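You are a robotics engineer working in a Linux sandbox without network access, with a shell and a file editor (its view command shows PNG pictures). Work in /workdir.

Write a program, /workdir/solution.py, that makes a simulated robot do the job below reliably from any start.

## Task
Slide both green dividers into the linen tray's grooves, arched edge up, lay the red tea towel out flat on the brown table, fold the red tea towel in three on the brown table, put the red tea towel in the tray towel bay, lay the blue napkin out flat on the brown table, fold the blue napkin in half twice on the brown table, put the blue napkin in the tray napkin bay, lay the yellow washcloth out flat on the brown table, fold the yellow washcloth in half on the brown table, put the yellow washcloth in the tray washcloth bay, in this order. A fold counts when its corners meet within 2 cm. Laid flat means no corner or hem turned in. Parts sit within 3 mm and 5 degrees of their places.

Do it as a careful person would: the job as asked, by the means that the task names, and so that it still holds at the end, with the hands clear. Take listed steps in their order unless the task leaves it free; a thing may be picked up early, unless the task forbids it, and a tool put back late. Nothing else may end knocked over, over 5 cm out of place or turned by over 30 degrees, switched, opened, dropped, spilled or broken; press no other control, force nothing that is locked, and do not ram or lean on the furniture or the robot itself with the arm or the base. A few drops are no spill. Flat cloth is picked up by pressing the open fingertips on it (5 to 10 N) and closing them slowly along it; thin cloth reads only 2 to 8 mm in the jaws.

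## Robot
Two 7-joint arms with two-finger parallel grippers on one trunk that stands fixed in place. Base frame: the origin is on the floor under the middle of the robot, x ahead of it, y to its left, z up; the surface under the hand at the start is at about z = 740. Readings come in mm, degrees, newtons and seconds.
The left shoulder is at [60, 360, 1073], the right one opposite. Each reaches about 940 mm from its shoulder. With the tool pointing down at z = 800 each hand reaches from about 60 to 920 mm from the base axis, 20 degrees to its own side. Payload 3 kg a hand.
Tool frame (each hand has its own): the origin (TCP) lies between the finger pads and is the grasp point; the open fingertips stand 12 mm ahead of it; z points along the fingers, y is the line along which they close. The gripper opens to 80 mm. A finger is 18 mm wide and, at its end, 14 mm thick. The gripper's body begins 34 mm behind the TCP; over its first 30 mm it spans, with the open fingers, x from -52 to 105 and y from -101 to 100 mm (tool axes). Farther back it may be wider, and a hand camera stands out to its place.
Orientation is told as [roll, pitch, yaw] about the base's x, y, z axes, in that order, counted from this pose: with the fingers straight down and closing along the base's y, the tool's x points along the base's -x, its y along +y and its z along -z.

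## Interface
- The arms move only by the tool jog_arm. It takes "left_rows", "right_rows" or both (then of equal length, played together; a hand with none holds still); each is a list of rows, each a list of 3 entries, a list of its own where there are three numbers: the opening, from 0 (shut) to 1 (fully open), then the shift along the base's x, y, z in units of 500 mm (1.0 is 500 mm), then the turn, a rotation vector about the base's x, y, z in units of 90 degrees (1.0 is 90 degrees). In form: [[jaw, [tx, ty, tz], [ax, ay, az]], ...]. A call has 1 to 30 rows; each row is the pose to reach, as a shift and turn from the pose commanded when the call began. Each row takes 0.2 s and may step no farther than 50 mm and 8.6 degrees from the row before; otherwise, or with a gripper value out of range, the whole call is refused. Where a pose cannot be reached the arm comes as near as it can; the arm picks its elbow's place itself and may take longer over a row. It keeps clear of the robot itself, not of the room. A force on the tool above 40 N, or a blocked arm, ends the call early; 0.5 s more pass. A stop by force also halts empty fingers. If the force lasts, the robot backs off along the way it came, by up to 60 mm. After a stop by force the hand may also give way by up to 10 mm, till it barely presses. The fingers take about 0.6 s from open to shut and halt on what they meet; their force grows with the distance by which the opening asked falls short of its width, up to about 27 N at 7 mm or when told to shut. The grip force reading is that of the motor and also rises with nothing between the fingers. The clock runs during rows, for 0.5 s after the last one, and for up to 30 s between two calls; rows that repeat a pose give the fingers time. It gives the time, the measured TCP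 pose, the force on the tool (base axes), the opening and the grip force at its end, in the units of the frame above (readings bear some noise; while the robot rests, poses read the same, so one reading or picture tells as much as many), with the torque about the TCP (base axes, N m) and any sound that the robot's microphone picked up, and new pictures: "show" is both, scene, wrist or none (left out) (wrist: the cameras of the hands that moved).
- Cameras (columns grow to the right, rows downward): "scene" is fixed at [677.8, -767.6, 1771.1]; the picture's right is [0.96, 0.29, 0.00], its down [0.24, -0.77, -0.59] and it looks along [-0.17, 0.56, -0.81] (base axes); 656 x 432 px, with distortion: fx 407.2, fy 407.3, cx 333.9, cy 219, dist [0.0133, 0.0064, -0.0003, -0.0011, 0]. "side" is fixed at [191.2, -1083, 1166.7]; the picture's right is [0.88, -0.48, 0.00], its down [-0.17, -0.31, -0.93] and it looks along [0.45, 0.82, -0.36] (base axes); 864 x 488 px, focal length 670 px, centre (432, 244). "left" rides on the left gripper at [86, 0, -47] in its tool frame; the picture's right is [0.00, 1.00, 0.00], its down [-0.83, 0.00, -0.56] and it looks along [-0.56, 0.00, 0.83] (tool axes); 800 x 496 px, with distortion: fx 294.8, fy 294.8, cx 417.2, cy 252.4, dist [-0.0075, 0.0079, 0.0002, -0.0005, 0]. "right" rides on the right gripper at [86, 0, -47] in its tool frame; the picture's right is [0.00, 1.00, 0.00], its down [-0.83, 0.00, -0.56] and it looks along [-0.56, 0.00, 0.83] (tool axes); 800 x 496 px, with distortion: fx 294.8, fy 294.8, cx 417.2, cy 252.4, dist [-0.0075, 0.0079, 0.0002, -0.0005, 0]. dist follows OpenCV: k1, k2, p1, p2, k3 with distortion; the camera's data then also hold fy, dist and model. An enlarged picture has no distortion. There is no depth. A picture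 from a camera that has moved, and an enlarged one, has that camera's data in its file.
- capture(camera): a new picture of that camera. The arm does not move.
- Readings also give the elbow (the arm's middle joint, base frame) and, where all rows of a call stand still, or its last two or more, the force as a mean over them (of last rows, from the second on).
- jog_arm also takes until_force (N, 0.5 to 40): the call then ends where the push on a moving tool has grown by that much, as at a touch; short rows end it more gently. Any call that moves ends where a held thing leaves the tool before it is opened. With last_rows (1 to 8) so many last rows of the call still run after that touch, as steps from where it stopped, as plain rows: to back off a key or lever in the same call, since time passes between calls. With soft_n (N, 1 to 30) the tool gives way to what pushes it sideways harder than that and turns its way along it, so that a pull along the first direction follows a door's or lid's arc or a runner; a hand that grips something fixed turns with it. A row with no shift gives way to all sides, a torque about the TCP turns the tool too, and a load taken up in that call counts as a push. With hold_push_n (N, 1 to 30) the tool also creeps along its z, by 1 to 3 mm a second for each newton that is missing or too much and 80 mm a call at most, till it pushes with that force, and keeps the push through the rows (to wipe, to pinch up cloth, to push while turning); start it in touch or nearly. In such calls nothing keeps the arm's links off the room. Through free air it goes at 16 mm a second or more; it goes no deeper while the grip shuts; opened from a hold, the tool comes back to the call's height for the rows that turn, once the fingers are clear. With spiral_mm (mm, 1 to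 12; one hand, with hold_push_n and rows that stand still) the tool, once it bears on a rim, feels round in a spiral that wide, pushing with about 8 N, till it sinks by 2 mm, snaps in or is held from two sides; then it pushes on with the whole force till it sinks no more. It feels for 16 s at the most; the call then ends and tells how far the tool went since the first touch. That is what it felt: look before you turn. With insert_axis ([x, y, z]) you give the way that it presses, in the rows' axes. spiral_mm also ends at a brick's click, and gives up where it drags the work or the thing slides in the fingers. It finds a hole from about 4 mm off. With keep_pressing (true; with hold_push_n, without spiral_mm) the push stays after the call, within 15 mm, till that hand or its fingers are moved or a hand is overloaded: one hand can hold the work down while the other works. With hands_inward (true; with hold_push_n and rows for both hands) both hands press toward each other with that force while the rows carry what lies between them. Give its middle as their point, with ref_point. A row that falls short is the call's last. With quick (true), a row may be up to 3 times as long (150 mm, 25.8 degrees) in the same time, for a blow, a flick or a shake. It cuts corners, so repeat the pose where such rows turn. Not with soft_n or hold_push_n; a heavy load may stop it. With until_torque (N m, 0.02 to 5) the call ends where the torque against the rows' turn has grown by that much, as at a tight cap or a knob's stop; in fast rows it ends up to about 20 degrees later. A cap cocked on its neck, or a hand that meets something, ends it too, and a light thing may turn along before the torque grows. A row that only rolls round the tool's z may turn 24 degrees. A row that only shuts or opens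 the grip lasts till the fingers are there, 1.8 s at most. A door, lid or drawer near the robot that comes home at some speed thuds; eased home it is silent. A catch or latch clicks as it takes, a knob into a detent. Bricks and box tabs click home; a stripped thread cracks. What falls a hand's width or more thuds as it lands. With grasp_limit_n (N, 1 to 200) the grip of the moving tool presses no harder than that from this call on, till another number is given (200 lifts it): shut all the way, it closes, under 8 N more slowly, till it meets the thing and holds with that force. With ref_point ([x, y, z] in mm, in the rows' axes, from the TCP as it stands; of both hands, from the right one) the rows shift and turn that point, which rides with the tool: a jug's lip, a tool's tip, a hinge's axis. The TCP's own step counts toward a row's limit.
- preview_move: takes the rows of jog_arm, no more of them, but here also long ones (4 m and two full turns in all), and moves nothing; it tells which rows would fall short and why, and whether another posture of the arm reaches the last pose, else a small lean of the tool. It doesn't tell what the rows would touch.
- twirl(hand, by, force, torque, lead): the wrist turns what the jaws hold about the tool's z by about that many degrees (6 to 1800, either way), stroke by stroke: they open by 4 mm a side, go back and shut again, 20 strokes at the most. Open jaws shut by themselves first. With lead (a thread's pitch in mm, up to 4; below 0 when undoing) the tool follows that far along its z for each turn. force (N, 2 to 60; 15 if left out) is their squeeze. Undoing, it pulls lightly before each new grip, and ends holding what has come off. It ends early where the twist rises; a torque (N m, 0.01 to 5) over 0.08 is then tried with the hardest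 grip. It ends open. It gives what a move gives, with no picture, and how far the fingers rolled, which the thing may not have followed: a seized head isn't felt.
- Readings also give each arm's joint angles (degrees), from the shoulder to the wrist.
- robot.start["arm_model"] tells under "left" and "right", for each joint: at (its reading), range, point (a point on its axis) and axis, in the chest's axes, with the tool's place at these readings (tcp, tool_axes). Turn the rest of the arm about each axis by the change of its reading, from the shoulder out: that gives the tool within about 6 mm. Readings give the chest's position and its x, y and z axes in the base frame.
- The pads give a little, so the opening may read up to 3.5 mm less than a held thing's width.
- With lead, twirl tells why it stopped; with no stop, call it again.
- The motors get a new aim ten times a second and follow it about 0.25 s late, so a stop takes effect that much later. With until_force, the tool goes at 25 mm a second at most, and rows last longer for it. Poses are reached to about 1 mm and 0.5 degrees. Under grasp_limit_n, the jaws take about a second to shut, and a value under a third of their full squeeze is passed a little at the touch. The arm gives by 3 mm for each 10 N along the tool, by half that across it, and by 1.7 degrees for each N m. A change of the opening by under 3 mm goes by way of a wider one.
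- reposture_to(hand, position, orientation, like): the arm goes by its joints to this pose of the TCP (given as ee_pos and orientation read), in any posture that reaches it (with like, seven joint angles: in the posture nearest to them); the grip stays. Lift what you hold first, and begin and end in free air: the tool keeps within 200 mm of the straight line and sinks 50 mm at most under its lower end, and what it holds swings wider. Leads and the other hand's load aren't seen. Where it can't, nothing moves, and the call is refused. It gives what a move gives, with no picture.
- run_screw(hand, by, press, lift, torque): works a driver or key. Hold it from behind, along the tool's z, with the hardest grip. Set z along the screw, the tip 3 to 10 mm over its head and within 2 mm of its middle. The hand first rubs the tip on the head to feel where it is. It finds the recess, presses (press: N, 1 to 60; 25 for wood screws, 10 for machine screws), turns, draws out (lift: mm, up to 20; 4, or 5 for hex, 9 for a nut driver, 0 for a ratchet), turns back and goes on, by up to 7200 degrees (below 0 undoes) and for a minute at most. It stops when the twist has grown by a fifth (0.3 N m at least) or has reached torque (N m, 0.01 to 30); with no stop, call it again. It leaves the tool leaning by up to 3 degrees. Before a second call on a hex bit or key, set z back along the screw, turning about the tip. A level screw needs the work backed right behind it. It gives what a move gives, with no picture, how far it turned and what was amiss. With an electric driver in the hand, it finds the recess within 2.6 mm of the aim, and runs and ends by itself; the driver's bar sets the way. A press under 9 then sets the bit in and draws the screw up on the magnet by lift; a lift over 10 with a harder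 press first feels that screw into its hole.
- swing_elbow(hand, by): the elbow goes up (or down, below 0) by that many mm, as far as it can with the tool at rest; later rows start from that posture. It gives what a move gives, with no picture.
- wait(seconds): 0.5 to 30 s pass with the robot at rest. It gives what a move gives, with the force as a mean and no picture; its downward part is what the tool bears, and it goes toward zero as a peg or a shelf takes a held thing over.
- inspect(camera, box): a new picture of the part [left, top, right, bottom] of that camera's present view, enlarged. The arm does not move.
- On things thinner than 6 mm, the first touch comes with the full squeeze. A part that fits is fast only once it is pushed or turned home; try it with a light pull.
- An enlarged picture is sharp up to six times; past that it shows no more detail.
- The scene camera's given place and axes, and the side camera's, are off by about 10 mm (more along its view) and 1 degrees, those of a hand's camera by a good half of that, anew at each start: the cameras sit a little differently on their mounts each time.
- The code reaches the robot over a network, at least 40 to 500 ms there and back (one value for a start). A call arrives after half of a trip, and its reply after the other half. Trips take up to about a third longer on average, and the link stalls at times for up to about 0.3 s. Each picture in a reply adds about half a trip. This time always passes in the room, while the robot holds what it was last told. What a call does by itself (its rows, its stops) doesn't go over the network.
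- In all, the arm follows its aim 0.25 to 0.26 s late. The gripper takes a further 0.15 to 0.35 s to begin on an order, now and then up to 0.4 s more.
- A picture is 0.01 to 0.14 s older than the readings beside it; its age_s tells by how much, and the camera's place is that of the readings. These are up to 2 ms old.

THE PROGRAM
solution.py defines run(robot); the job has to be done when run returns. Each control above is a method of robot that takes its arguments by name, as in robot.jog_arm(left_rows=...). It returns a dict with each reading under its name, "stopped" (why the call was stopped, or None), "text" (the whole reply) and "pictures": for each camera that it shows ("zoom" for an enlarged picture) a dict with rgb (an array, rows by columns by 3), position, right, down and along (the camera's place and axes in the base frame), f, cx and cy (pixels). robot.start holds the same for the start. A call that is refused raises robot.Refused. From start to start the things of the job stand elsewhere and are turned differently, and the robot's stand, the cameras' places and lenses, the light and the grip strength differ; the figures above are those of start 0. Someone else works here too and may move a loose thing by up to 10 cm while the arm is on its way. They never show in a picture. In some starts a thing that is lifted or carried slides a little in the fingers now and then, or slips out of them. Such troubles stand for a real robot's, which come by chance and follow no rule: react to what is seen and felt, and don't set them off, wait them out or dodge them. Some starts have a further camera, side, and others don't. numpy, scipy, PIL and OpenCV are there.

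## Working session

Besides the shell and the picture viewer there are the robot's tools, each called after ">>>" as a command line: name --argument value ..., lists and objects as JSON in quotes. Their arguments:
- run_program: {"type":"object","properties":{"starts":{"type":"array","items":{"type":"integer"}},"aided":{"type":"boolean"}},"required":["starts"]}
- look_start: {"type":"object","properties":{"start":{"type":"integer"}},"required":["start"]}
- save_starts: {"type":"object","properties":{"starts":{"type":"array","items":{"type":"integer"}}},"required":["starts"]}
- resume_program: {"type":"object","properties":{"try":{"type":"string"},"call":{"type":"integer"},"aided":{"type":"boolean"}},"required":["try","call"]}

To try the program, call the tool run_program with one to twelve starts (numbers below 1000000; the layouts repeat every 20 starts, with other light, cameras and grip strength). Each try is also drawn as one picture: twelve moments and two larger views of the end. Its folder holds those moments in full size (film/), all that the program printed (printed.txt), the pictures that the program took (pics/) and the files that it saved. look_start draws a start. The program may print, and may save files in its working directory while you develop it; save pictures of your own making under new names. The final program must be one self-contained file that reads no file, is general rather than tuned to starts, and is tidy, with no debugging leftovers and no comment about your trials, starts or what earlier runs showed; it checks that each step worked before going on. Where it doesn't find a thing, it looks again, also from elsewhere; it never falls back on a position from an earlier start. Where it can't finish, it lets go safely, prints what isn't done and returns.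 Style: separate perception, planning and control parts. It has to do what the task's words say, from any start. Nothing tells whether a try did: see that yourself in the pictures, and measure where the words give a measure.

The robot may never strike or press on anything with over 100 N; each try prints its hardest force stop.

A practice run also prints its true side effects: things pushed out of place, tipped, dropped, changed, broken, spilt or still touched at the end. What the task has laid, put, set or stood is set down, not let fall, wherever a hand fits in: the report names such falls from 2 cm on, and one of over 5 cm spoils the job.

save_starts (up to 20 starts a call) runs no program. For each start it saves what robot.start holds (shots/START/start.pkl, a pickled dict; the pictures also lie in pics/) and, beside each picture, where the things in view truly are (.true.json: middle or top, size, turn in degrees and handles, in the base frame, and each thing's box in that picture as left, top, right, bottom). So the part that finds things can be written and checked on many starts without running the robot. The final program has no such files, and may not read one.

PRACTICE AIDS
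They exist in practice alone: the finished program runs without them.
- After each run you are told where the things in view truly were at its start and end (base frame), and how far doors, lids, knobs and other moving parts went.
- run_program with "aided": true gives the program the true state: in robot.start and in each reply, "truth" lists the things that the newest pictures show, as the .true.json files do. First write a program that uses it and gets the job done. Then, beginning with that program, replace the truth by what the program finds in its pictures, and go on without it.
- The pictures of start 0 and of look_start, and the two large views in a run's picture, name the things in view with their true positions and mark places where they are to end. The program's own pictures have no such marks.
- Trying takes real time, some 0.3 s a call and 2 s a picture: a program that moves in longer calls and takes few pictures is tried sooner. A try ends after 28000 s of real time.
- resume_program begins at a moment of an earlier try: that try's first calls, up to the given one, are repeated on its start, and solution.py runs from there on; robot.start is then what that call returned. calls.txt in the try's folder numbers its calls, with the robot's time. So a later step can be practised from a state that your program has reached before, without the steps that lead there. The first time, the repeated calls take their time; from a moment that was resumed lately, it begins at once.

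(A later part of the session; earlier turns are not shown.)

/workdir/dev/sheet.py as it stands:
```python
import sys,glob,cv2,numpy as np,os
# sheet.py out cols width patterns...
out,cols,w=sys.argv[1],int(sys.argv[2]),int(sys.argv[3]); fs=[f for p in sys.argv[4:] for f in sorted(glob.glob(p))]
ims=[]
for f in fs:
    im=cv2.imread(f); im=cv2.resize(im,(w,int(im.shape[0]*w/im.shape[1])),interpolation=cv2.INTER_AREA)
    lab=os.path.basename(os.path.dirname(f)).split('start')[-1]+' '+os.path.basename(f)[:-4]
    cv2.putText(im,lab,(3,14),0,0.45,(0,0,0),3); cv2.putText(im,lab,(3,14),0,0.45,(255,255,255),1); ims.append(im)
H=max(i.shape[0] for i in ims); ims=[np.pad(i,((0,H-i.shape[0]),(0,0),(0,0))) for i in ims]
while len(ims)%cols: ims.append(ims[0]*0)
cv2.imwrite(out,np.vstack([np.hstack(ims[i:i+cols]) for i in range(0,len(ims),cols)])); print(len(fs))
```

>>> run_program --starts '[0,1,2,3,4,5,6,7,8,9,10,11]' --aided true

```text
start 0: the program ran to its end; ended at 164 s after 105 calls; force stops 0; side effects: none; picture: runs/009_start0/film.png
truly, at the start (base frame, mm): tray divider middle [779.0, -143.0, 771.0], turned 1.0 degrees; tray divider middle [827.0, -142.0, 771.0], turned 1.0 degrees; red tea towel middle [449.0, 341.0, 761.0]; brown table top [655.0, -60.0, 740.0], turned 90.0 degrees; tray towel bay top [434.0, -480.0, 748.0], turned 90.0 degrees; blue napkin middle [675.0, 374.0, 756.0]; tray napkin bay top [625.0, -480.0, 748.0], turned 90.0 degrees; yellow washcloth middle [716.0, 123.0, 758.0]; tray washcloth bay top [817.0, -480.0, 748.0], turned 90.0 degrees; slotted rest middle [803.0, -142.0, 750.0], turned -89.0 degrees; linen tray middle [625.0, -480.0, 762.0], turned 0.0 degrees
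truly, at the end (base frame, mm): tray divider middle [723.0, -481.0, 774.0], turned 0.0 degrees; tray divider middle [527.0, -481.0, 774.0], turned 0.0 degrees; red tea towel middle [449.0, 341.0, 761.0]; brown table top [655.0, -60.0, 740.0], turned 90.0 degrees; tray towel bay top [434.0, -480.0, 748.0], turned 90.0 degrees; blue napkin middle [675.0, 374.0, 756.0]; tray napkin bay top [625.0, -480.0, 748.0], turned 90.0 degrees; yellow washcloth middle [716.0, 123.0, 758.0]; tray washcloth bay top [817.0, -480.0, 748.0], turned 90.0 degrees; linen tray middle [625.0, -480.0, 762.0], turned 0.0 degrees
loth)
  File "solution.py", line 1641, in look
    return lk(s,c)
  File "solution.py", line 1562, in _w
    r=g(*a,**k); after(r,*a,**k); return r
  File "solution.py", line 1286, in look
    raise Unfinished(f"the {cloth.name} was not found")
<run_path>.Unfinished: the red tea towel was not found

start 1: the program ran to its end; ended at 453 s after 342 calls; force stops 0; side effects: none; picture: runs/009_start1/film.png
truly, at the start (base frame, mm): tray divider middle [652.0, -155.0, 771.0], turned 9.0 degrees; tray divider middle [699.0, -147.0, 771.0], turned 9.0 degrees; red tea towel middle [449.0, 341.0, 761.0]; brown table top [655.0, -60.0, 740.0], turned 90.0 degrees; tray towel bay top [434.0, -480.0, 748.0], turned 90.0 degrees; blue napkin middle [675.0, 374.0, 756.0]; tray napkin bay top [625.0, -480.0, 748.0], turned 90.0 degrees; yellow washcloth middle [716.0, 123.0, 758.0]; tray washcloth bay top [817.0, -480.0, 748.0], turned 90.0 degrees; slotted rest middle [675.0, -151.0, 750.0], turned -81.0 degrees; linen tray middle [625.0, -480.0, 762.0], turned 0.0 degrees
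truly, at the end (base frame, mm): tray divider middle [724.0, -481.0, 774.0], turned 0.0 degrees; tray divider middle [528.0, -481.0, 774.0], turned 0.0 degrees; red tea towel middle [449.0, 341.0, 761.0]; brown table top [655.0, -60.0, 740.0], turned 90.0 degrees; tray towel bay top [434.0, -480.0, 748.0], turned 90.0 degrees; blue napkin middle [675.0, 374.0, 756.0]; tray napkin bay top [625.0, -480.0, 748.0], turned 90.0 degrees; yellow washcloth middle [716.0, 123.0, 758.0]; tray washcloth bay top [817.0, -480.0, 748.0], turned 90.0 degrees; linen tray middle [625.0, -480.0, 762.0], turned 0.0 degrees
AST['fold']=1
  File "solution.py", line 1467, in flatten
    outline = self.hands.look(cloth)
  File "solution.py", line 1640, in look
    if n[0]>9 and not LAST.get('fold'): raise Unfinished('enough')
                                        ^^^^^^^^^^^^^^^^^^^^^^^^^^
<run_path>.Unfinished: enough

start 2: the program ran to its end; ended at 340 s after 190 calls; force stops 0; side effects: none; picture: runs/009_start2/film.png
truly, at the start (base frame, mm): tray divider middle [682.0, -152.0, 771.0], turned 24.0 degrees; tray divider middle [726.0, -133.0, 771.0], turned 24.0 degrees; red tea towel middle [449.0, 341.0, 761.0]; brown table top [655.0, -60.0, 740.0], turned 90.0 degrees; tray towel bay top [434.0, -480.0, 748.0], turned 90.0 degrees; blue napkin middle [675.0, 374.0, 756.0]; tray napkin bay top [625.0, -480.0, 748.0], turned 90.0 degrees; yellow washcloth middle [716.0, 123.0, 758.0]; tray washcloth bay top [817.0, -480.0, 748.0], turned 90.0 degrees; slotted rest middle [704.0, -142.0, 750.0], turned -66.0 degrees; linen tray middle [625.0, -480.0, 762.0], turned 0.0 degrees
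truly, at the end (base frame, mm): tray divider middle [723.0, -480.0, 774.0], turned 0.0 degrees; tray divider middle [527.0, -481.0, 774.0], turned 0.0 degrees; red tea towel middle [469.0, 502.0, 759.0]; brown table top [655.0, -60.0, 740.0], turned 90.0 degrees; tray towel bay top [434.0, -480.0, 748.0], turned 90.0 degrees; blue napkin middle [684.0, 371.0, 756.0]; tray napkin bay top [625.0, -480.0, 748.0], turned 90.0 degrees; yellow washcloth middle [469.0, 104.0, 743.0]; tray washcloth bay top [817.0, -480.0, 748.0], turned 90.0 degrees

start 3: the program ran to its end; ended at 323 s after 150 calls; force stops 0; side effects: none; picture: runs/009_start3/film.png
truly, at the start (base frame, mm): tray divider middle [644.0, -118.0, 771.0], turned 0.0 degrees; tray divider middle [692.0, -118.0, 771.0], turned 0.0 degrees; red tea towel middle [449.0, 340.0, 761.0]; brown table top [655.0, -60.0, 740.0], turned 90.0 degrees; tray towel bay top [434.0, -480.0, 748.0], turned 90.0 degrees; blue napkin middle [675.0, 374.0, 756.0]; tray napkin bay top [625.0, -480.0, 748.0], turned 90.0 degrees; yellow washcloth middle [716.0, 122.0, 758.0]; tray washcloth bay top [817.0, -480.0, 748.0], turned 90.0 degrees; slotted rest middle [668.0, -118.0, 750.0], turned -90.0 degrees; linen tray middle [625.0, -480.0, 762.0], turned 0.0 degrees
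truly, at the end (base frame, mm): tray divider middle [723.0, -481.0, 774.0], turned 0.0 degrees; tray divider middle [527.0, -481.0, 774.0], turned 0.0 degrees; red tea towel middle [418.0, 142.0, 750.0]; brown table top [655.0, -60.0, 740.0], turned 90.0 degrees; tray towel bay top [434.0, -480.0, 748.0], turned 90.0 degrees; blue napkin middle [721.0, 515.0, 756.0]; tray napkin bay top [625.0, -480.0, 748.0], turned 90.0 degrees; yellow washcloth middle [459.0, 495.0, 761.0]; tray washcloth bay top [817.0, -480.0, 748.0], turned 90.0 degrees
AST['fold']=1
  File "solution.py", line 1467, in flatten
    outline = self.hands.look(cloth)
  File "solution.py", line 1640, in look
    if n[0]>9 and not LAST.get('fold'): raise Unfinished('enough')
                                        ^^^^^^^^^^^^^^^^^^^^^^^^^^
<run_path>.Unfinished: enough

start 4: the program ran to its end; ended at 350 s after 145 calls; force stops 0; side effects: none; picture: runs/009_start4/film.png
truly, at the start (base frame, mm): tray divider middle [728.0, -74.0, 771.0], turned -1.0 degrees; tray divider middle [776.0, -75.0, 771.0], turned -1.0 degrees; red tea towel middle [399.0, 390.0, 761.0]; brown table top [605.0, -10.0, 740.0], turned 90.0 degrees; tray towel bay top [384.0, -430.0, 748.0], turned 90.0 degrees; blue napkin middle [625.0, 424.0, 756.0]; tray napkin bay top [575.0, -430.0, 748.0], turned 90.0 degrees; yellow washcloth middle [666.0, 172.0, 758.0]; tray washcloth bay top [767.0, -430.0, 748.0], turned 90.0 degrees; linen tray middle [575.0, -430.0, 762.0], turned 0.0 degrees; slotted rest middle [752.0, -75.0, 750.0], turned -91.0 degrees
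truly, at the end (base frame, mm): tray divider middle [673.0, -431.0, 774.0], turned 0.0 degrees; tray divider middle [477.0, -431.0, 774.0], turned 0.0 degrees; red tea towel middle [416.0, 547.0, 760.0]; brown table top [605.0, -10.0, 740.0], turned 90.0 degrees; tray towel bay top [383.0, -430.0, 748.0], turned 90.0 degrees; blue napkin middle [380.0, 71.0, 747.0]; tray napkin bay top [575.0, -430.0, 748.0], turned 90.0 degrees; yellow washcloth middle [665.0, 534.0, 760.0]; tray washcloth bay top [766.0, -430.0, 748.0], turned 90.0 degrees; linen tray middle [575.0, -430.0, 762.0], turned 0.0 degrees
AST['fold']=1
  File "solution.py", line 1467, in flatten
    outline = self.hands.look(cloth)
  File "solution.py", line 1640, in look
    if n[0]>9 and not LAST.get('fold'): raise Unfinished('enough')
                                        ^^^^^^^^^^^^^^^^^^^^^^^^^^
<run_path>.Unfinished: enough

start 5: the program ran to its end; ended at 205 s after 144 calls; force stops 0; side effects: none; picture: runs/009_start5/film.png
truly, at the start (base frame, mm): tray divider middle [786.0, -131.0, 771.0], turned 2.0 degrees; tray divider middle [834.0, -129.0, 771.0], turned 2.0 degrees; red tea towel middle [449.0, 340.0, 761.0]; brown table top [655.0, -60.0, 740.0], turned 90.0 degrees; tray towel bay top [434.0, -480.0, 748.0], turned 90.0 degrees; blue napkin middle [675.0, 374.0, 756.0]; tray napkin bay top [625.0, -480.0, 748.0], turned 90.0 degrees; yellow washcloth middle [716.0, 122.0, 758.0]; tray washcloth bay top [817.0, -480.0, 748.0], turned 90.0 degrees; linen tray middle [625.0, -480.0, 762.0], turned 0.0 degrees; slotted rest middle [810.0, -130.0, 750.0], turned -88.0 degrees
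truly, at the end (base frame, mm): tray divider middle [724.0, -480.0, 774.0], turned 0.0 degrees; tray divider middle [528.0, -481.0, 774.0], turned 0.0 degrees; red tea towel middle [449.0, 340.0, 761.0]; brown table top [655.0, -60.0, 740.0], turned 90.0 degrees; tray towel bay top [434.0, -480.0, 748.0], turned 90.0 degrees; blue napkin middle [675.0, 374.0, 756.0]; tray napkin bay top [625.0, -480.0, 748.0], turned 90.0 degrees; yellow washcloth middle [716.0, 122.0, 758.0]; tray washcloth bay top [817.0, -480.0, 748.0], turned 90.0 degrees; linen tray middle [625.0, -480.0, 762.0], turned 0.0 degrees
ther)
  File "solution.py", line 1641, in look
    return lk(s,c)
  File "solution.py", line 1562, in _w
    r=g(*a,**k); after(r,*a,**k); return r
  File "solution.py", line 1286, in look
    raise Unfinished(f"the {cloth.name} was not found")
<run_path>.Unfinished: the red tea towel was not found

start 6: the program ran to its end; ended at 157 s after 99 calls; force stops 0; side effects: none; picture: runs/009_start6/film.png
truly, at the start (base frame, mm): tray divider middle [775.0, -142.0, 771.0], turned 16.0 degrees; tray divider middle [821.0, -129.0, 771.0], turned 16.0 degrees; red tea towel middle [449.0, 341.0, 761.0]; brown table top [655.0, -60.0, 740.0], turned 90.0 degrees; tray towel bay top [434.0, -480.0, 748.0], turned 90.0 degrees; blue napkin middle [675.0, 374.0, 756.0]; tray napkin bay top [625.0, -480.0, 748.0], turned 90.0 degrees; yellow washcloth middle [716.0, 123.0, 758.0]; tray washcloth bay top [817.0, -480.0, 748.0], turned 90.0 degrees; slotted rest middle [798.0, -136.0, 750.0], turned -74.0 degrees; linen tray middle [625.0, -480.0, 762.0], turned 0.0 degrees
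truly, at the end (base frame, mm): tray divider middle [724.0, -480.0, 774.0], turned 0.0 degrees; tray divider middle [527.0, -480.0, 774.0], turned 0.0 degrees; red tea towel middle [449.0, 341.0, 761.0]; brown table top [655.0, -60.0, 740.0], turned 90.0 degrees; tray towel bay top [434.0, -480.0, 748.0], turned 90.0 degrees; blue napkin middle [675.0, 374.0, 756.0]; tray napkin bay top [625.0, -480.0, 748.0], turned 90.0 degrees; yellow washcloth middle [716.0, 123.0, 758.0]; tray washcloth bay top [817.0, -480.0, 748.0], turned 90.0 degrees; linen tray middle [625.0, -480.0, 762.0], turned 0.0 degrees
loth)
  File "solution.py", line 1641, in look
    return lk(s,c)
  File "solution.py", line 1562, in _w
    r=g(*a,**k); after(r,*a,**k); return r
  File "solution.py", line 1286, in look
    raise Unfinished(f"the {cloth.name} was not found")
<run_path>.Unfinished: the red tea towel was not found

start 7: the program ran to its end; ended at 199 s after 126 calls; force stops 0; side effects: none; picture: runs/009_start7/film.png
truly, at the start (base frame, mm): tray divider middle [790.0, -138.0, 771.0], turned 7.0 degrees; tray divider middle [838.0, -132.0, 771.0], turned 7.0 degrees; red tea towel middle [449.0, 341.0, 761.0]; brown table top [655.0, -60.0, 740.0], turned 90.0 degrees; tray towel bay top [434.0, -480.0, 748.0], turned 90.0 degrees; blue napkin middle [675.0, 374.0, 756.0]; tray napkin bay top [625.0, -480.0, 748.0], turned 90.0 degrees; yellow washcloth middle [716.0, 123.0, 758.0]; tray washcloth bay top [817.0, -480.0, 748.0], turned 90.0 degrees; linen tray middle [625.0, -480.0, 762.0], turned 0.0 degrees; slotted rest middle [814.0, -135.0, 750.0], turned -83.0 degrees
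truly, at the end (base frame, mm): tray divider middle [724.0, -481.0, 774.0], turned 0.0 degrees; tray divider middle [528.0, -481.0, 774.0], turned 0.0 degrees; red tea towel middle [449.0, 341.0, 761.0]; brown table top [655.0, -60.0, 740.0], turned 90.0 degrees; tray towel bay top [434.0, -480.0, 748.0], turned 90.0 degrees; blue napkin middle [675.0, 374.0, 756.0]; tray napkin bay top [626.0, -481.0, 748.0], turned 90.0 degrees; yellow washcloth middle [716.0, 123.0, 758.0]; tray washcloth bay top [817.0, -481.0, 748.0], turned 90.0 degrees; linen tray middle [626.0, -481.0, 762.0], turned 0.0 degrees
ther)
  File "solution.py", line 1641, in look
    return lk(s,c)
  File "solution.py", line 1562, in _w
    r=g(*a,**k); after(r,*a,**k); return r
  File "solution.py", line 1286, in look
    raise Unfinished(f"the {cloth.name} was not found")
<run_path>.Unfinished: the red tea towel was not found

start 8: the program ran to its end; ended at 367 s after 194 calls; force stops 0; side effects: none; picture: runs/009_start8/film.png
truly, at the start (base frame, mm): tray divider middle [615.0, -160.0, 771.0], turned 20.0 degrees; tray divider middle [661.0, -144.0, 771.0], turned 20.0 degrees; red tea towel middle [449.0, 340.0, 761.0]; brown table top [655.0, -60.0, 740.0], turned 90.0 degrees; tray towel bay top [434.0, -480.0, 748.0], turned 90.0 degrees; blue napkin middle [675.0, 374.0, 756.0]; tray napkin bay top [625.0, -480.0, 748.0], turned 90.0 degrees; yellow washcloth middle [716.0, 122.0, 758.0]; tray washcloth bay top [817.0, -480.0, 748.0], turned 90.0 degrees; slotted rest middle [638.0, -152.0, 750.0], turned -70.0 degrees; linen tray middle [625.0, -480.0, 762.0], turned 0.0 degrees
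truly, at the end (base frame, mm): tray divider middle [724.0, -480.0, 774.0], turned 0.0 degrees; tray divider middle [528.0, -480.0, 774.0], turned 0.0 degrees; red tea towel middle [456.0, 457.0, 756.0]; brown table top [655.0, -60.0, 740.0], turned 90.0 degrees; tray towel bay top [434.0, -480.0, 748.0], turned 90.0 degrees; blue napkin middle [727.0, 515.0, 759.0]; tray napkin bay top [625.0, -480.0, 748.0], turned 90.0 degrees; yellow washcloth middle [406.0, 97.0, 747.0]; tray washcloth bay top [817.0, -480.0, 748.0], turned 90.0 degrees

start 9: the program ran to its end; ended at 176 s after 104 calls; force stops 0; side effects: none; picture: runs/009_start9/film.png
truly, at the start (base frame, mm): tray divider middle [700.0, -126.0, 771.0], turned -20.0 degrees; tray divider middle [745.0, -143.0, 771.0], turned -20.0 degrees; red tea towel middle [449.0, 341.0, 761.0]; brown table top [655.0, -60.0, 740.0], turned 90.0 degrees; tray towel bay top [434.0, -480.0, 748.0], turned 90.0 degrees; blue napkin middle [675.0, 374.0, 756.0]; tray napkin bay top [625.0, -480.0, 748.0], turned 90.0 degrees; yellow washcloth middle [716.0, 123.0, 758.0]; tray washcloth bay top [817.0, -480.0, 748.0], turned 90.0 degrees; slotted rest middle [722.0, -135.0, 750.0], turned -110.0 degrees
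truly, at the end (base frame, mm): tray divider middle [723.0, -480.0, 774.0], turned 0.0 degrees; tray divider middle [527.0, -480.0, 774.0], turned 0.0 degrees; red tea towel middle [449.0, 341.0, 761.0]; brown table top [655.0, -60.0, 740.0], turned 90.0 degrees; tray towel bay top [434.0, -480.0, 748.0], turned 90.0 degrees; blue napkin middle [675.0, 374.0, 756.0]; tray napkin bay top [625.0, -480.0, 748.0], turned 90.0 degrees; yellow washcloth middle [716.0, 123.0, 758.0]; tray washcloth bay top [817.0, -480.0, 748.0], turned 90.0 degrees; linen tray middle [625.0, -480.0, 762.0], turned 0.0 degrees
loth)
  File "solution.py", line 1641, in look
    return lk(s,c)
  File "solution.py", line 1562, in _w
    r=g(*a,**k); after(r,*a,**k); return r
  File "solution.py", line 1286, in look
    raise Unfinished(f"the {cloth.name} was not found")
<run_path>.Unfinished: the red tea towel was not found

start 10: the program ran to its end; ended at 252 s after 116 calls; force stops 0; side effects: none; picture: runs/009_start10/film.png
truly, at the start (base frame, mm): tray divider middle [765.0, -152.0, 771.0], turned -9.0 degrees; tray divider middle [812.0, -159.0, 771.0], turned -9.0 degrees; red tea towel middle [449.0, 340.0, 761.0]; brown table top [655.0, -60.0, 740.0], turned 90.0 degrees; tray towel bay top [434.0, -480.0, 748.0], turned 90.0 degrees; blue napkin middle [675.0, 374.0, 756.0]; tray napkin bay top [625.0, -480.0, 748.0], turned 90.0 degrees; yellow washcloth middle [716.0, 122.0, 758.0]; tray washcloth bay top [817.0, -480.0, 748.0], turned 90.0 degrees; linen tray middle [625.0, -480.0, 762.0], turned 0.0 degrees; slotted rest middle [789.0, -156.0, 750.0], turned -99.0 degrees
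truly, at the end (base frame, mm): tray divider middle [723.0, -481.0, 774.0], turned 0.0 degrees; tray divider middle [527.0, -481.0, 774.0], turned 0.0 degrees; red tea towel middle [459.0, 516.0, 758.0]; brown table top [655.0, -60.0, 740.0], turned 90.0 degrees; tray towel bay top [433.0, -481.0, 748.0], turned 90.0 degrees; blue napkin middle [368.0, 77.0, 746.0]; tray napkin bay top [625.0, -481.0, 748.0], turned 90.0 degrees; yellow washcloth middle [728.0, 493.0, 756.0]; tray washcloth bay top [816.0, -481.0, 748.0], turned 90.0 degrees
(cloth)
  File "solution.py", line 1641, in look
    return lk(s,c)
  File "solution.py", line 1562, in _w
    r=g(*a,**k); after(r,*a,**k); return r
  File "solution.py", line 1286, in look
    raise Unfinished(f"the {cloth.name} was not found")
<run_path>.Unfinished: the blue napkin was not found

start 11: the program ran to its end; ended at 188 s after 143 calls; force stops 0; side effects: none; picture: runs/009_start11/film.png
truly, at the start (base frame, mm): tray divider middle [762.0, -142.0, 771.0], turned 16.0 degrees; tray divider middle [808.0, -129.0, 771.0], turned 16.0 degrees; red tea towel middle [449.0, 341.0, 761.0]; brown table top [655.0, -60.0, 740.0], turned 90.0 degrees; tray towel bay top [434.0, -480.0, 748.0], turned 90.0 degrees; blue napkin middle [675.0, 374.0, 756.0]; tray napkin bay top [625.0, -480.0, 748.0], turned 90.0 degrees; yellow washcloth middle [716.0, 123.0, 758.0]; tray washcloth bay top [817.0, -480.0, 748.0], turned 90.0 degrees; slotted rest middle [785.0, -136.0, 750.0], turned -74.0 degrees; linen tray middle [625.0, -480.0, 762.0], turned 0.0 degrees
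truly, at the end (base frame, mm): tray divider middle [724.0, -480.0, 774.0], turned 0.0 degrees; tray divider middle [528.0, -479.0, 774.0], turned 0.0 degrees; red tea towel middle [449.0, 341.0, 761.0]; brown table top [655.0, -60.0, 740.0], turned 90.0 degrees; tray towel bay top [434.0, -480.0, 748.0], turned 90.0 degrees; blue napkin middle [675.0, 374.0, 756.0]; tray napkin bay top [625.0, -480.0, 748.0], turned 90.0 degrees; yellow washcloth middle [716.0, 123.0, 758.0]; tray washcloth bay top [817.0, -480.0, 748.0], turned 90.0 degrees; linen tray middle [625.0, -480.0, 762.0], turned 0.0 degrees
ther)
  File "solution.py", line 1641, in look
    return lk(s,c)
  File "solution.py", line 1562, in _w
    r=g(*a,**k); after(r,*a,**k); return r
  File "solution.py", line 1286, in look
    raise Unfinished(f"the {cloth.name} was not found")
<run_path>.Unfinished: the red tea towel was not found
```

```bash
cd /workdir; grep -h "^scene" runs/009_start*/log.txt | cut -c1-60 | tr '\n' ';'; echo; sed -n '/^scene/,$p' runs/009_start0/log.txt | cut -c1-220 | head -24; ls runs/009_start0/pics | tail -16 | tr '\n' ' '; python3 dev/sheet.py v/a.png 4 400 $(ls runs/009_start0/pics/*.png | tail -8)
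```

```text
scene 740.3714635665903 297.0 633.0 -49.89292224061916;scene 741.1223738545888 298.0 629.0 -57.639813875217655;scene 740.5399687834245 297.0 634.0 -61.08848877364716;scene 740.0515973298357 297.0 631.0 -38.02971682774843;scene 740.9372723087401 297.0 628.0 -46.06226958967589;scene 739.979172662594 295.0 631.0 -28.500841012363352;scene 740.2960381914037 247.0 681.0 15.702705164863843;scene 740.8123695148386 297.0 629.0 -38.693385044456406;scene 740.9716491298562 296.0 632.0 -38.60979119731479;scene 740.5398163669256 298.0 633.0 -40.43810642197673;scene 740.5670364227965 299.0 629.0 -54.25354648503709;scene 740.5674448524189 298.0 631.0 -36.59293842334648;
scene 740.3714635665903 297.0 633.0 -49.89292224061916
[57] work<view_of t=111.0  l:[419.8,414.1,1095.8][0.0,3.6,0.0] F[ 0.2 -0.6  0.5] w79.8 r:[405.8,-478.2,961.8][0.2,47.4,164.2] F[ 0.5 -0.1 -0.3] w79.9 right hand out of reach, approached as far as the arm canrow 3 (row 3:
[58] inspect view_of<look
   LOOK blue area 0.389 sides [214, 127, 196, 130] true [0.8, 0.0, 0.07, 0.01] hems [0.05, 0.0, 0.0] at [683.5 347.1]
[59] work<pinch t=113.1  l:[435.4,410.4,1082.4][0.1,3.2,-5.6] F[-1.   1.2  0.4] w36.7 r:[405.7,-478.2,962.2][0.2,47.5,164.3] F[-0.4 -0.2  0.8] w79.9 right hand out of reach, approached as far as the arm canrow 1 (row 1: 
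[60] let_go<let_go t=113.9  l:[435.4,410.3,1082.4][0.1,3.2,-5.6] F[ 0.9  0.4 -0.2] w36.7
[61] let_go<let_go t=115.5  l:[434.5,407.1,1192.2][0.1,3.1,-5.6] F[0.  0.8 0.4] w36.7
   PINCH shift False [36.7]
[62] work<view_of t=116.9  l:[447.0,403.7,1190.1][0.1,4.1,-5.5] F[-0.4  0.4  1.7] w79.8 r:[405.7,-478.2,962.2][0.2,47.5,164.3] F[ 1.1  0.2 -0.7] w79.9 right hand out of reach, approached as far as the arm canrow 1 (row 1
[63] inspect view_of<look
   LOOK blue area 0.380 sides [215, 126, 196, 118] true [0.78, 0.0, 0.11, 0.0] hems [0.04, 0.01, 0.0] at [681.6 346.4]
[64] work<pinch t=119.1  l:[461.4,400.4,1169.7][0.3,3.9,-10.6] F[ 0.1 -0.5  1.4] w36.0 r:[405.7,-478.4,962.2][0.2,47.5,164.2] F[-0.4  0.   0.4] w79.9 right hand out of reach, approached as far as the arm canrow 1 (row 1:
[65] let_go<let_go t=119.9  l:[461.4,400.4,1169.7][0.3,3.9,-10.6] F[-0.9  0.7 -0.4] w36.0
[66] let_go<let_go t=121.5  l:[460.7,402.3,1282.0][0.0,4.0,-10.6] F[-0.3  0.  -0.4] w36.0
   PINCH shift False [36.0]
[67] work<view_of t=122.9  l:[470.3,398.9,1274.7][0.0,5.1,-10.0] F[-0.1 -0.7  0.9] w80.1 r:[405.7,-478.2,962.2][0.2,47.5,164.3] F[-0.7  0.5  0.4] w79.9 right hand out of reach, approached as far as the arm canrow 1 (row 
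[68] inspect view_of<look
   LOOK blue area 0.378 sides [216, 126, 195, 114] true [0.79, 0.0, 0.11, 0.03] hems [0.05, 0.0, 0.0] at [681.  346.2]
[69] work<pinch t=125.1  l:[483.3,395.5,1248.3][-0.2,4.6,-15.2] F[ 0.1  0.6 -0.3] w36.3 r:[405.7,-478.3,962.1][0.2,47.5,164.3] F[-0.1 -0.8 -0.6] w79.9 right hand out of reach, approached as far as the arm canrow 1 (row 1
[70] let_go<let_go t=125.9  l:[483.1,395.5,1248.3][-0.2,4.6,-15.2] F[-0.4  0.   0.1] w36.3
[71] let_go<let_go t=127.5  l:[481.5,395.3,1356.8][-0.2,4.5,-15.2] F[ 0.4  0.1 -0.1] w36.3
   PINCH shift False [36.3]
[72] work<view_of t=128.9  l:[484.8,390.8,1346.4][0.0,5.8,-14.2] F[0.7 0.6 0.5] w79.4 r:[405.7,-478.3,962.2][0.2,47.5,164.3] F[-0.4 -0.1  0.6] w79.9 right hand out of reach, approached as far as the arm canrow 1 (row 1: 
[73] inspect view_of<look
110_zoom.json 110_zoom.png 115_zoom.json 115_zoom.png 118_zoom.json 118_zoom.png 120_zoom.json 120_zoom.png 122_zoom.json 122_zoom.png 124_zoom.json 124_zoom.png 126_zoom.json 126_zoom.png 128_zoom.json 128_zoom.png 8
```

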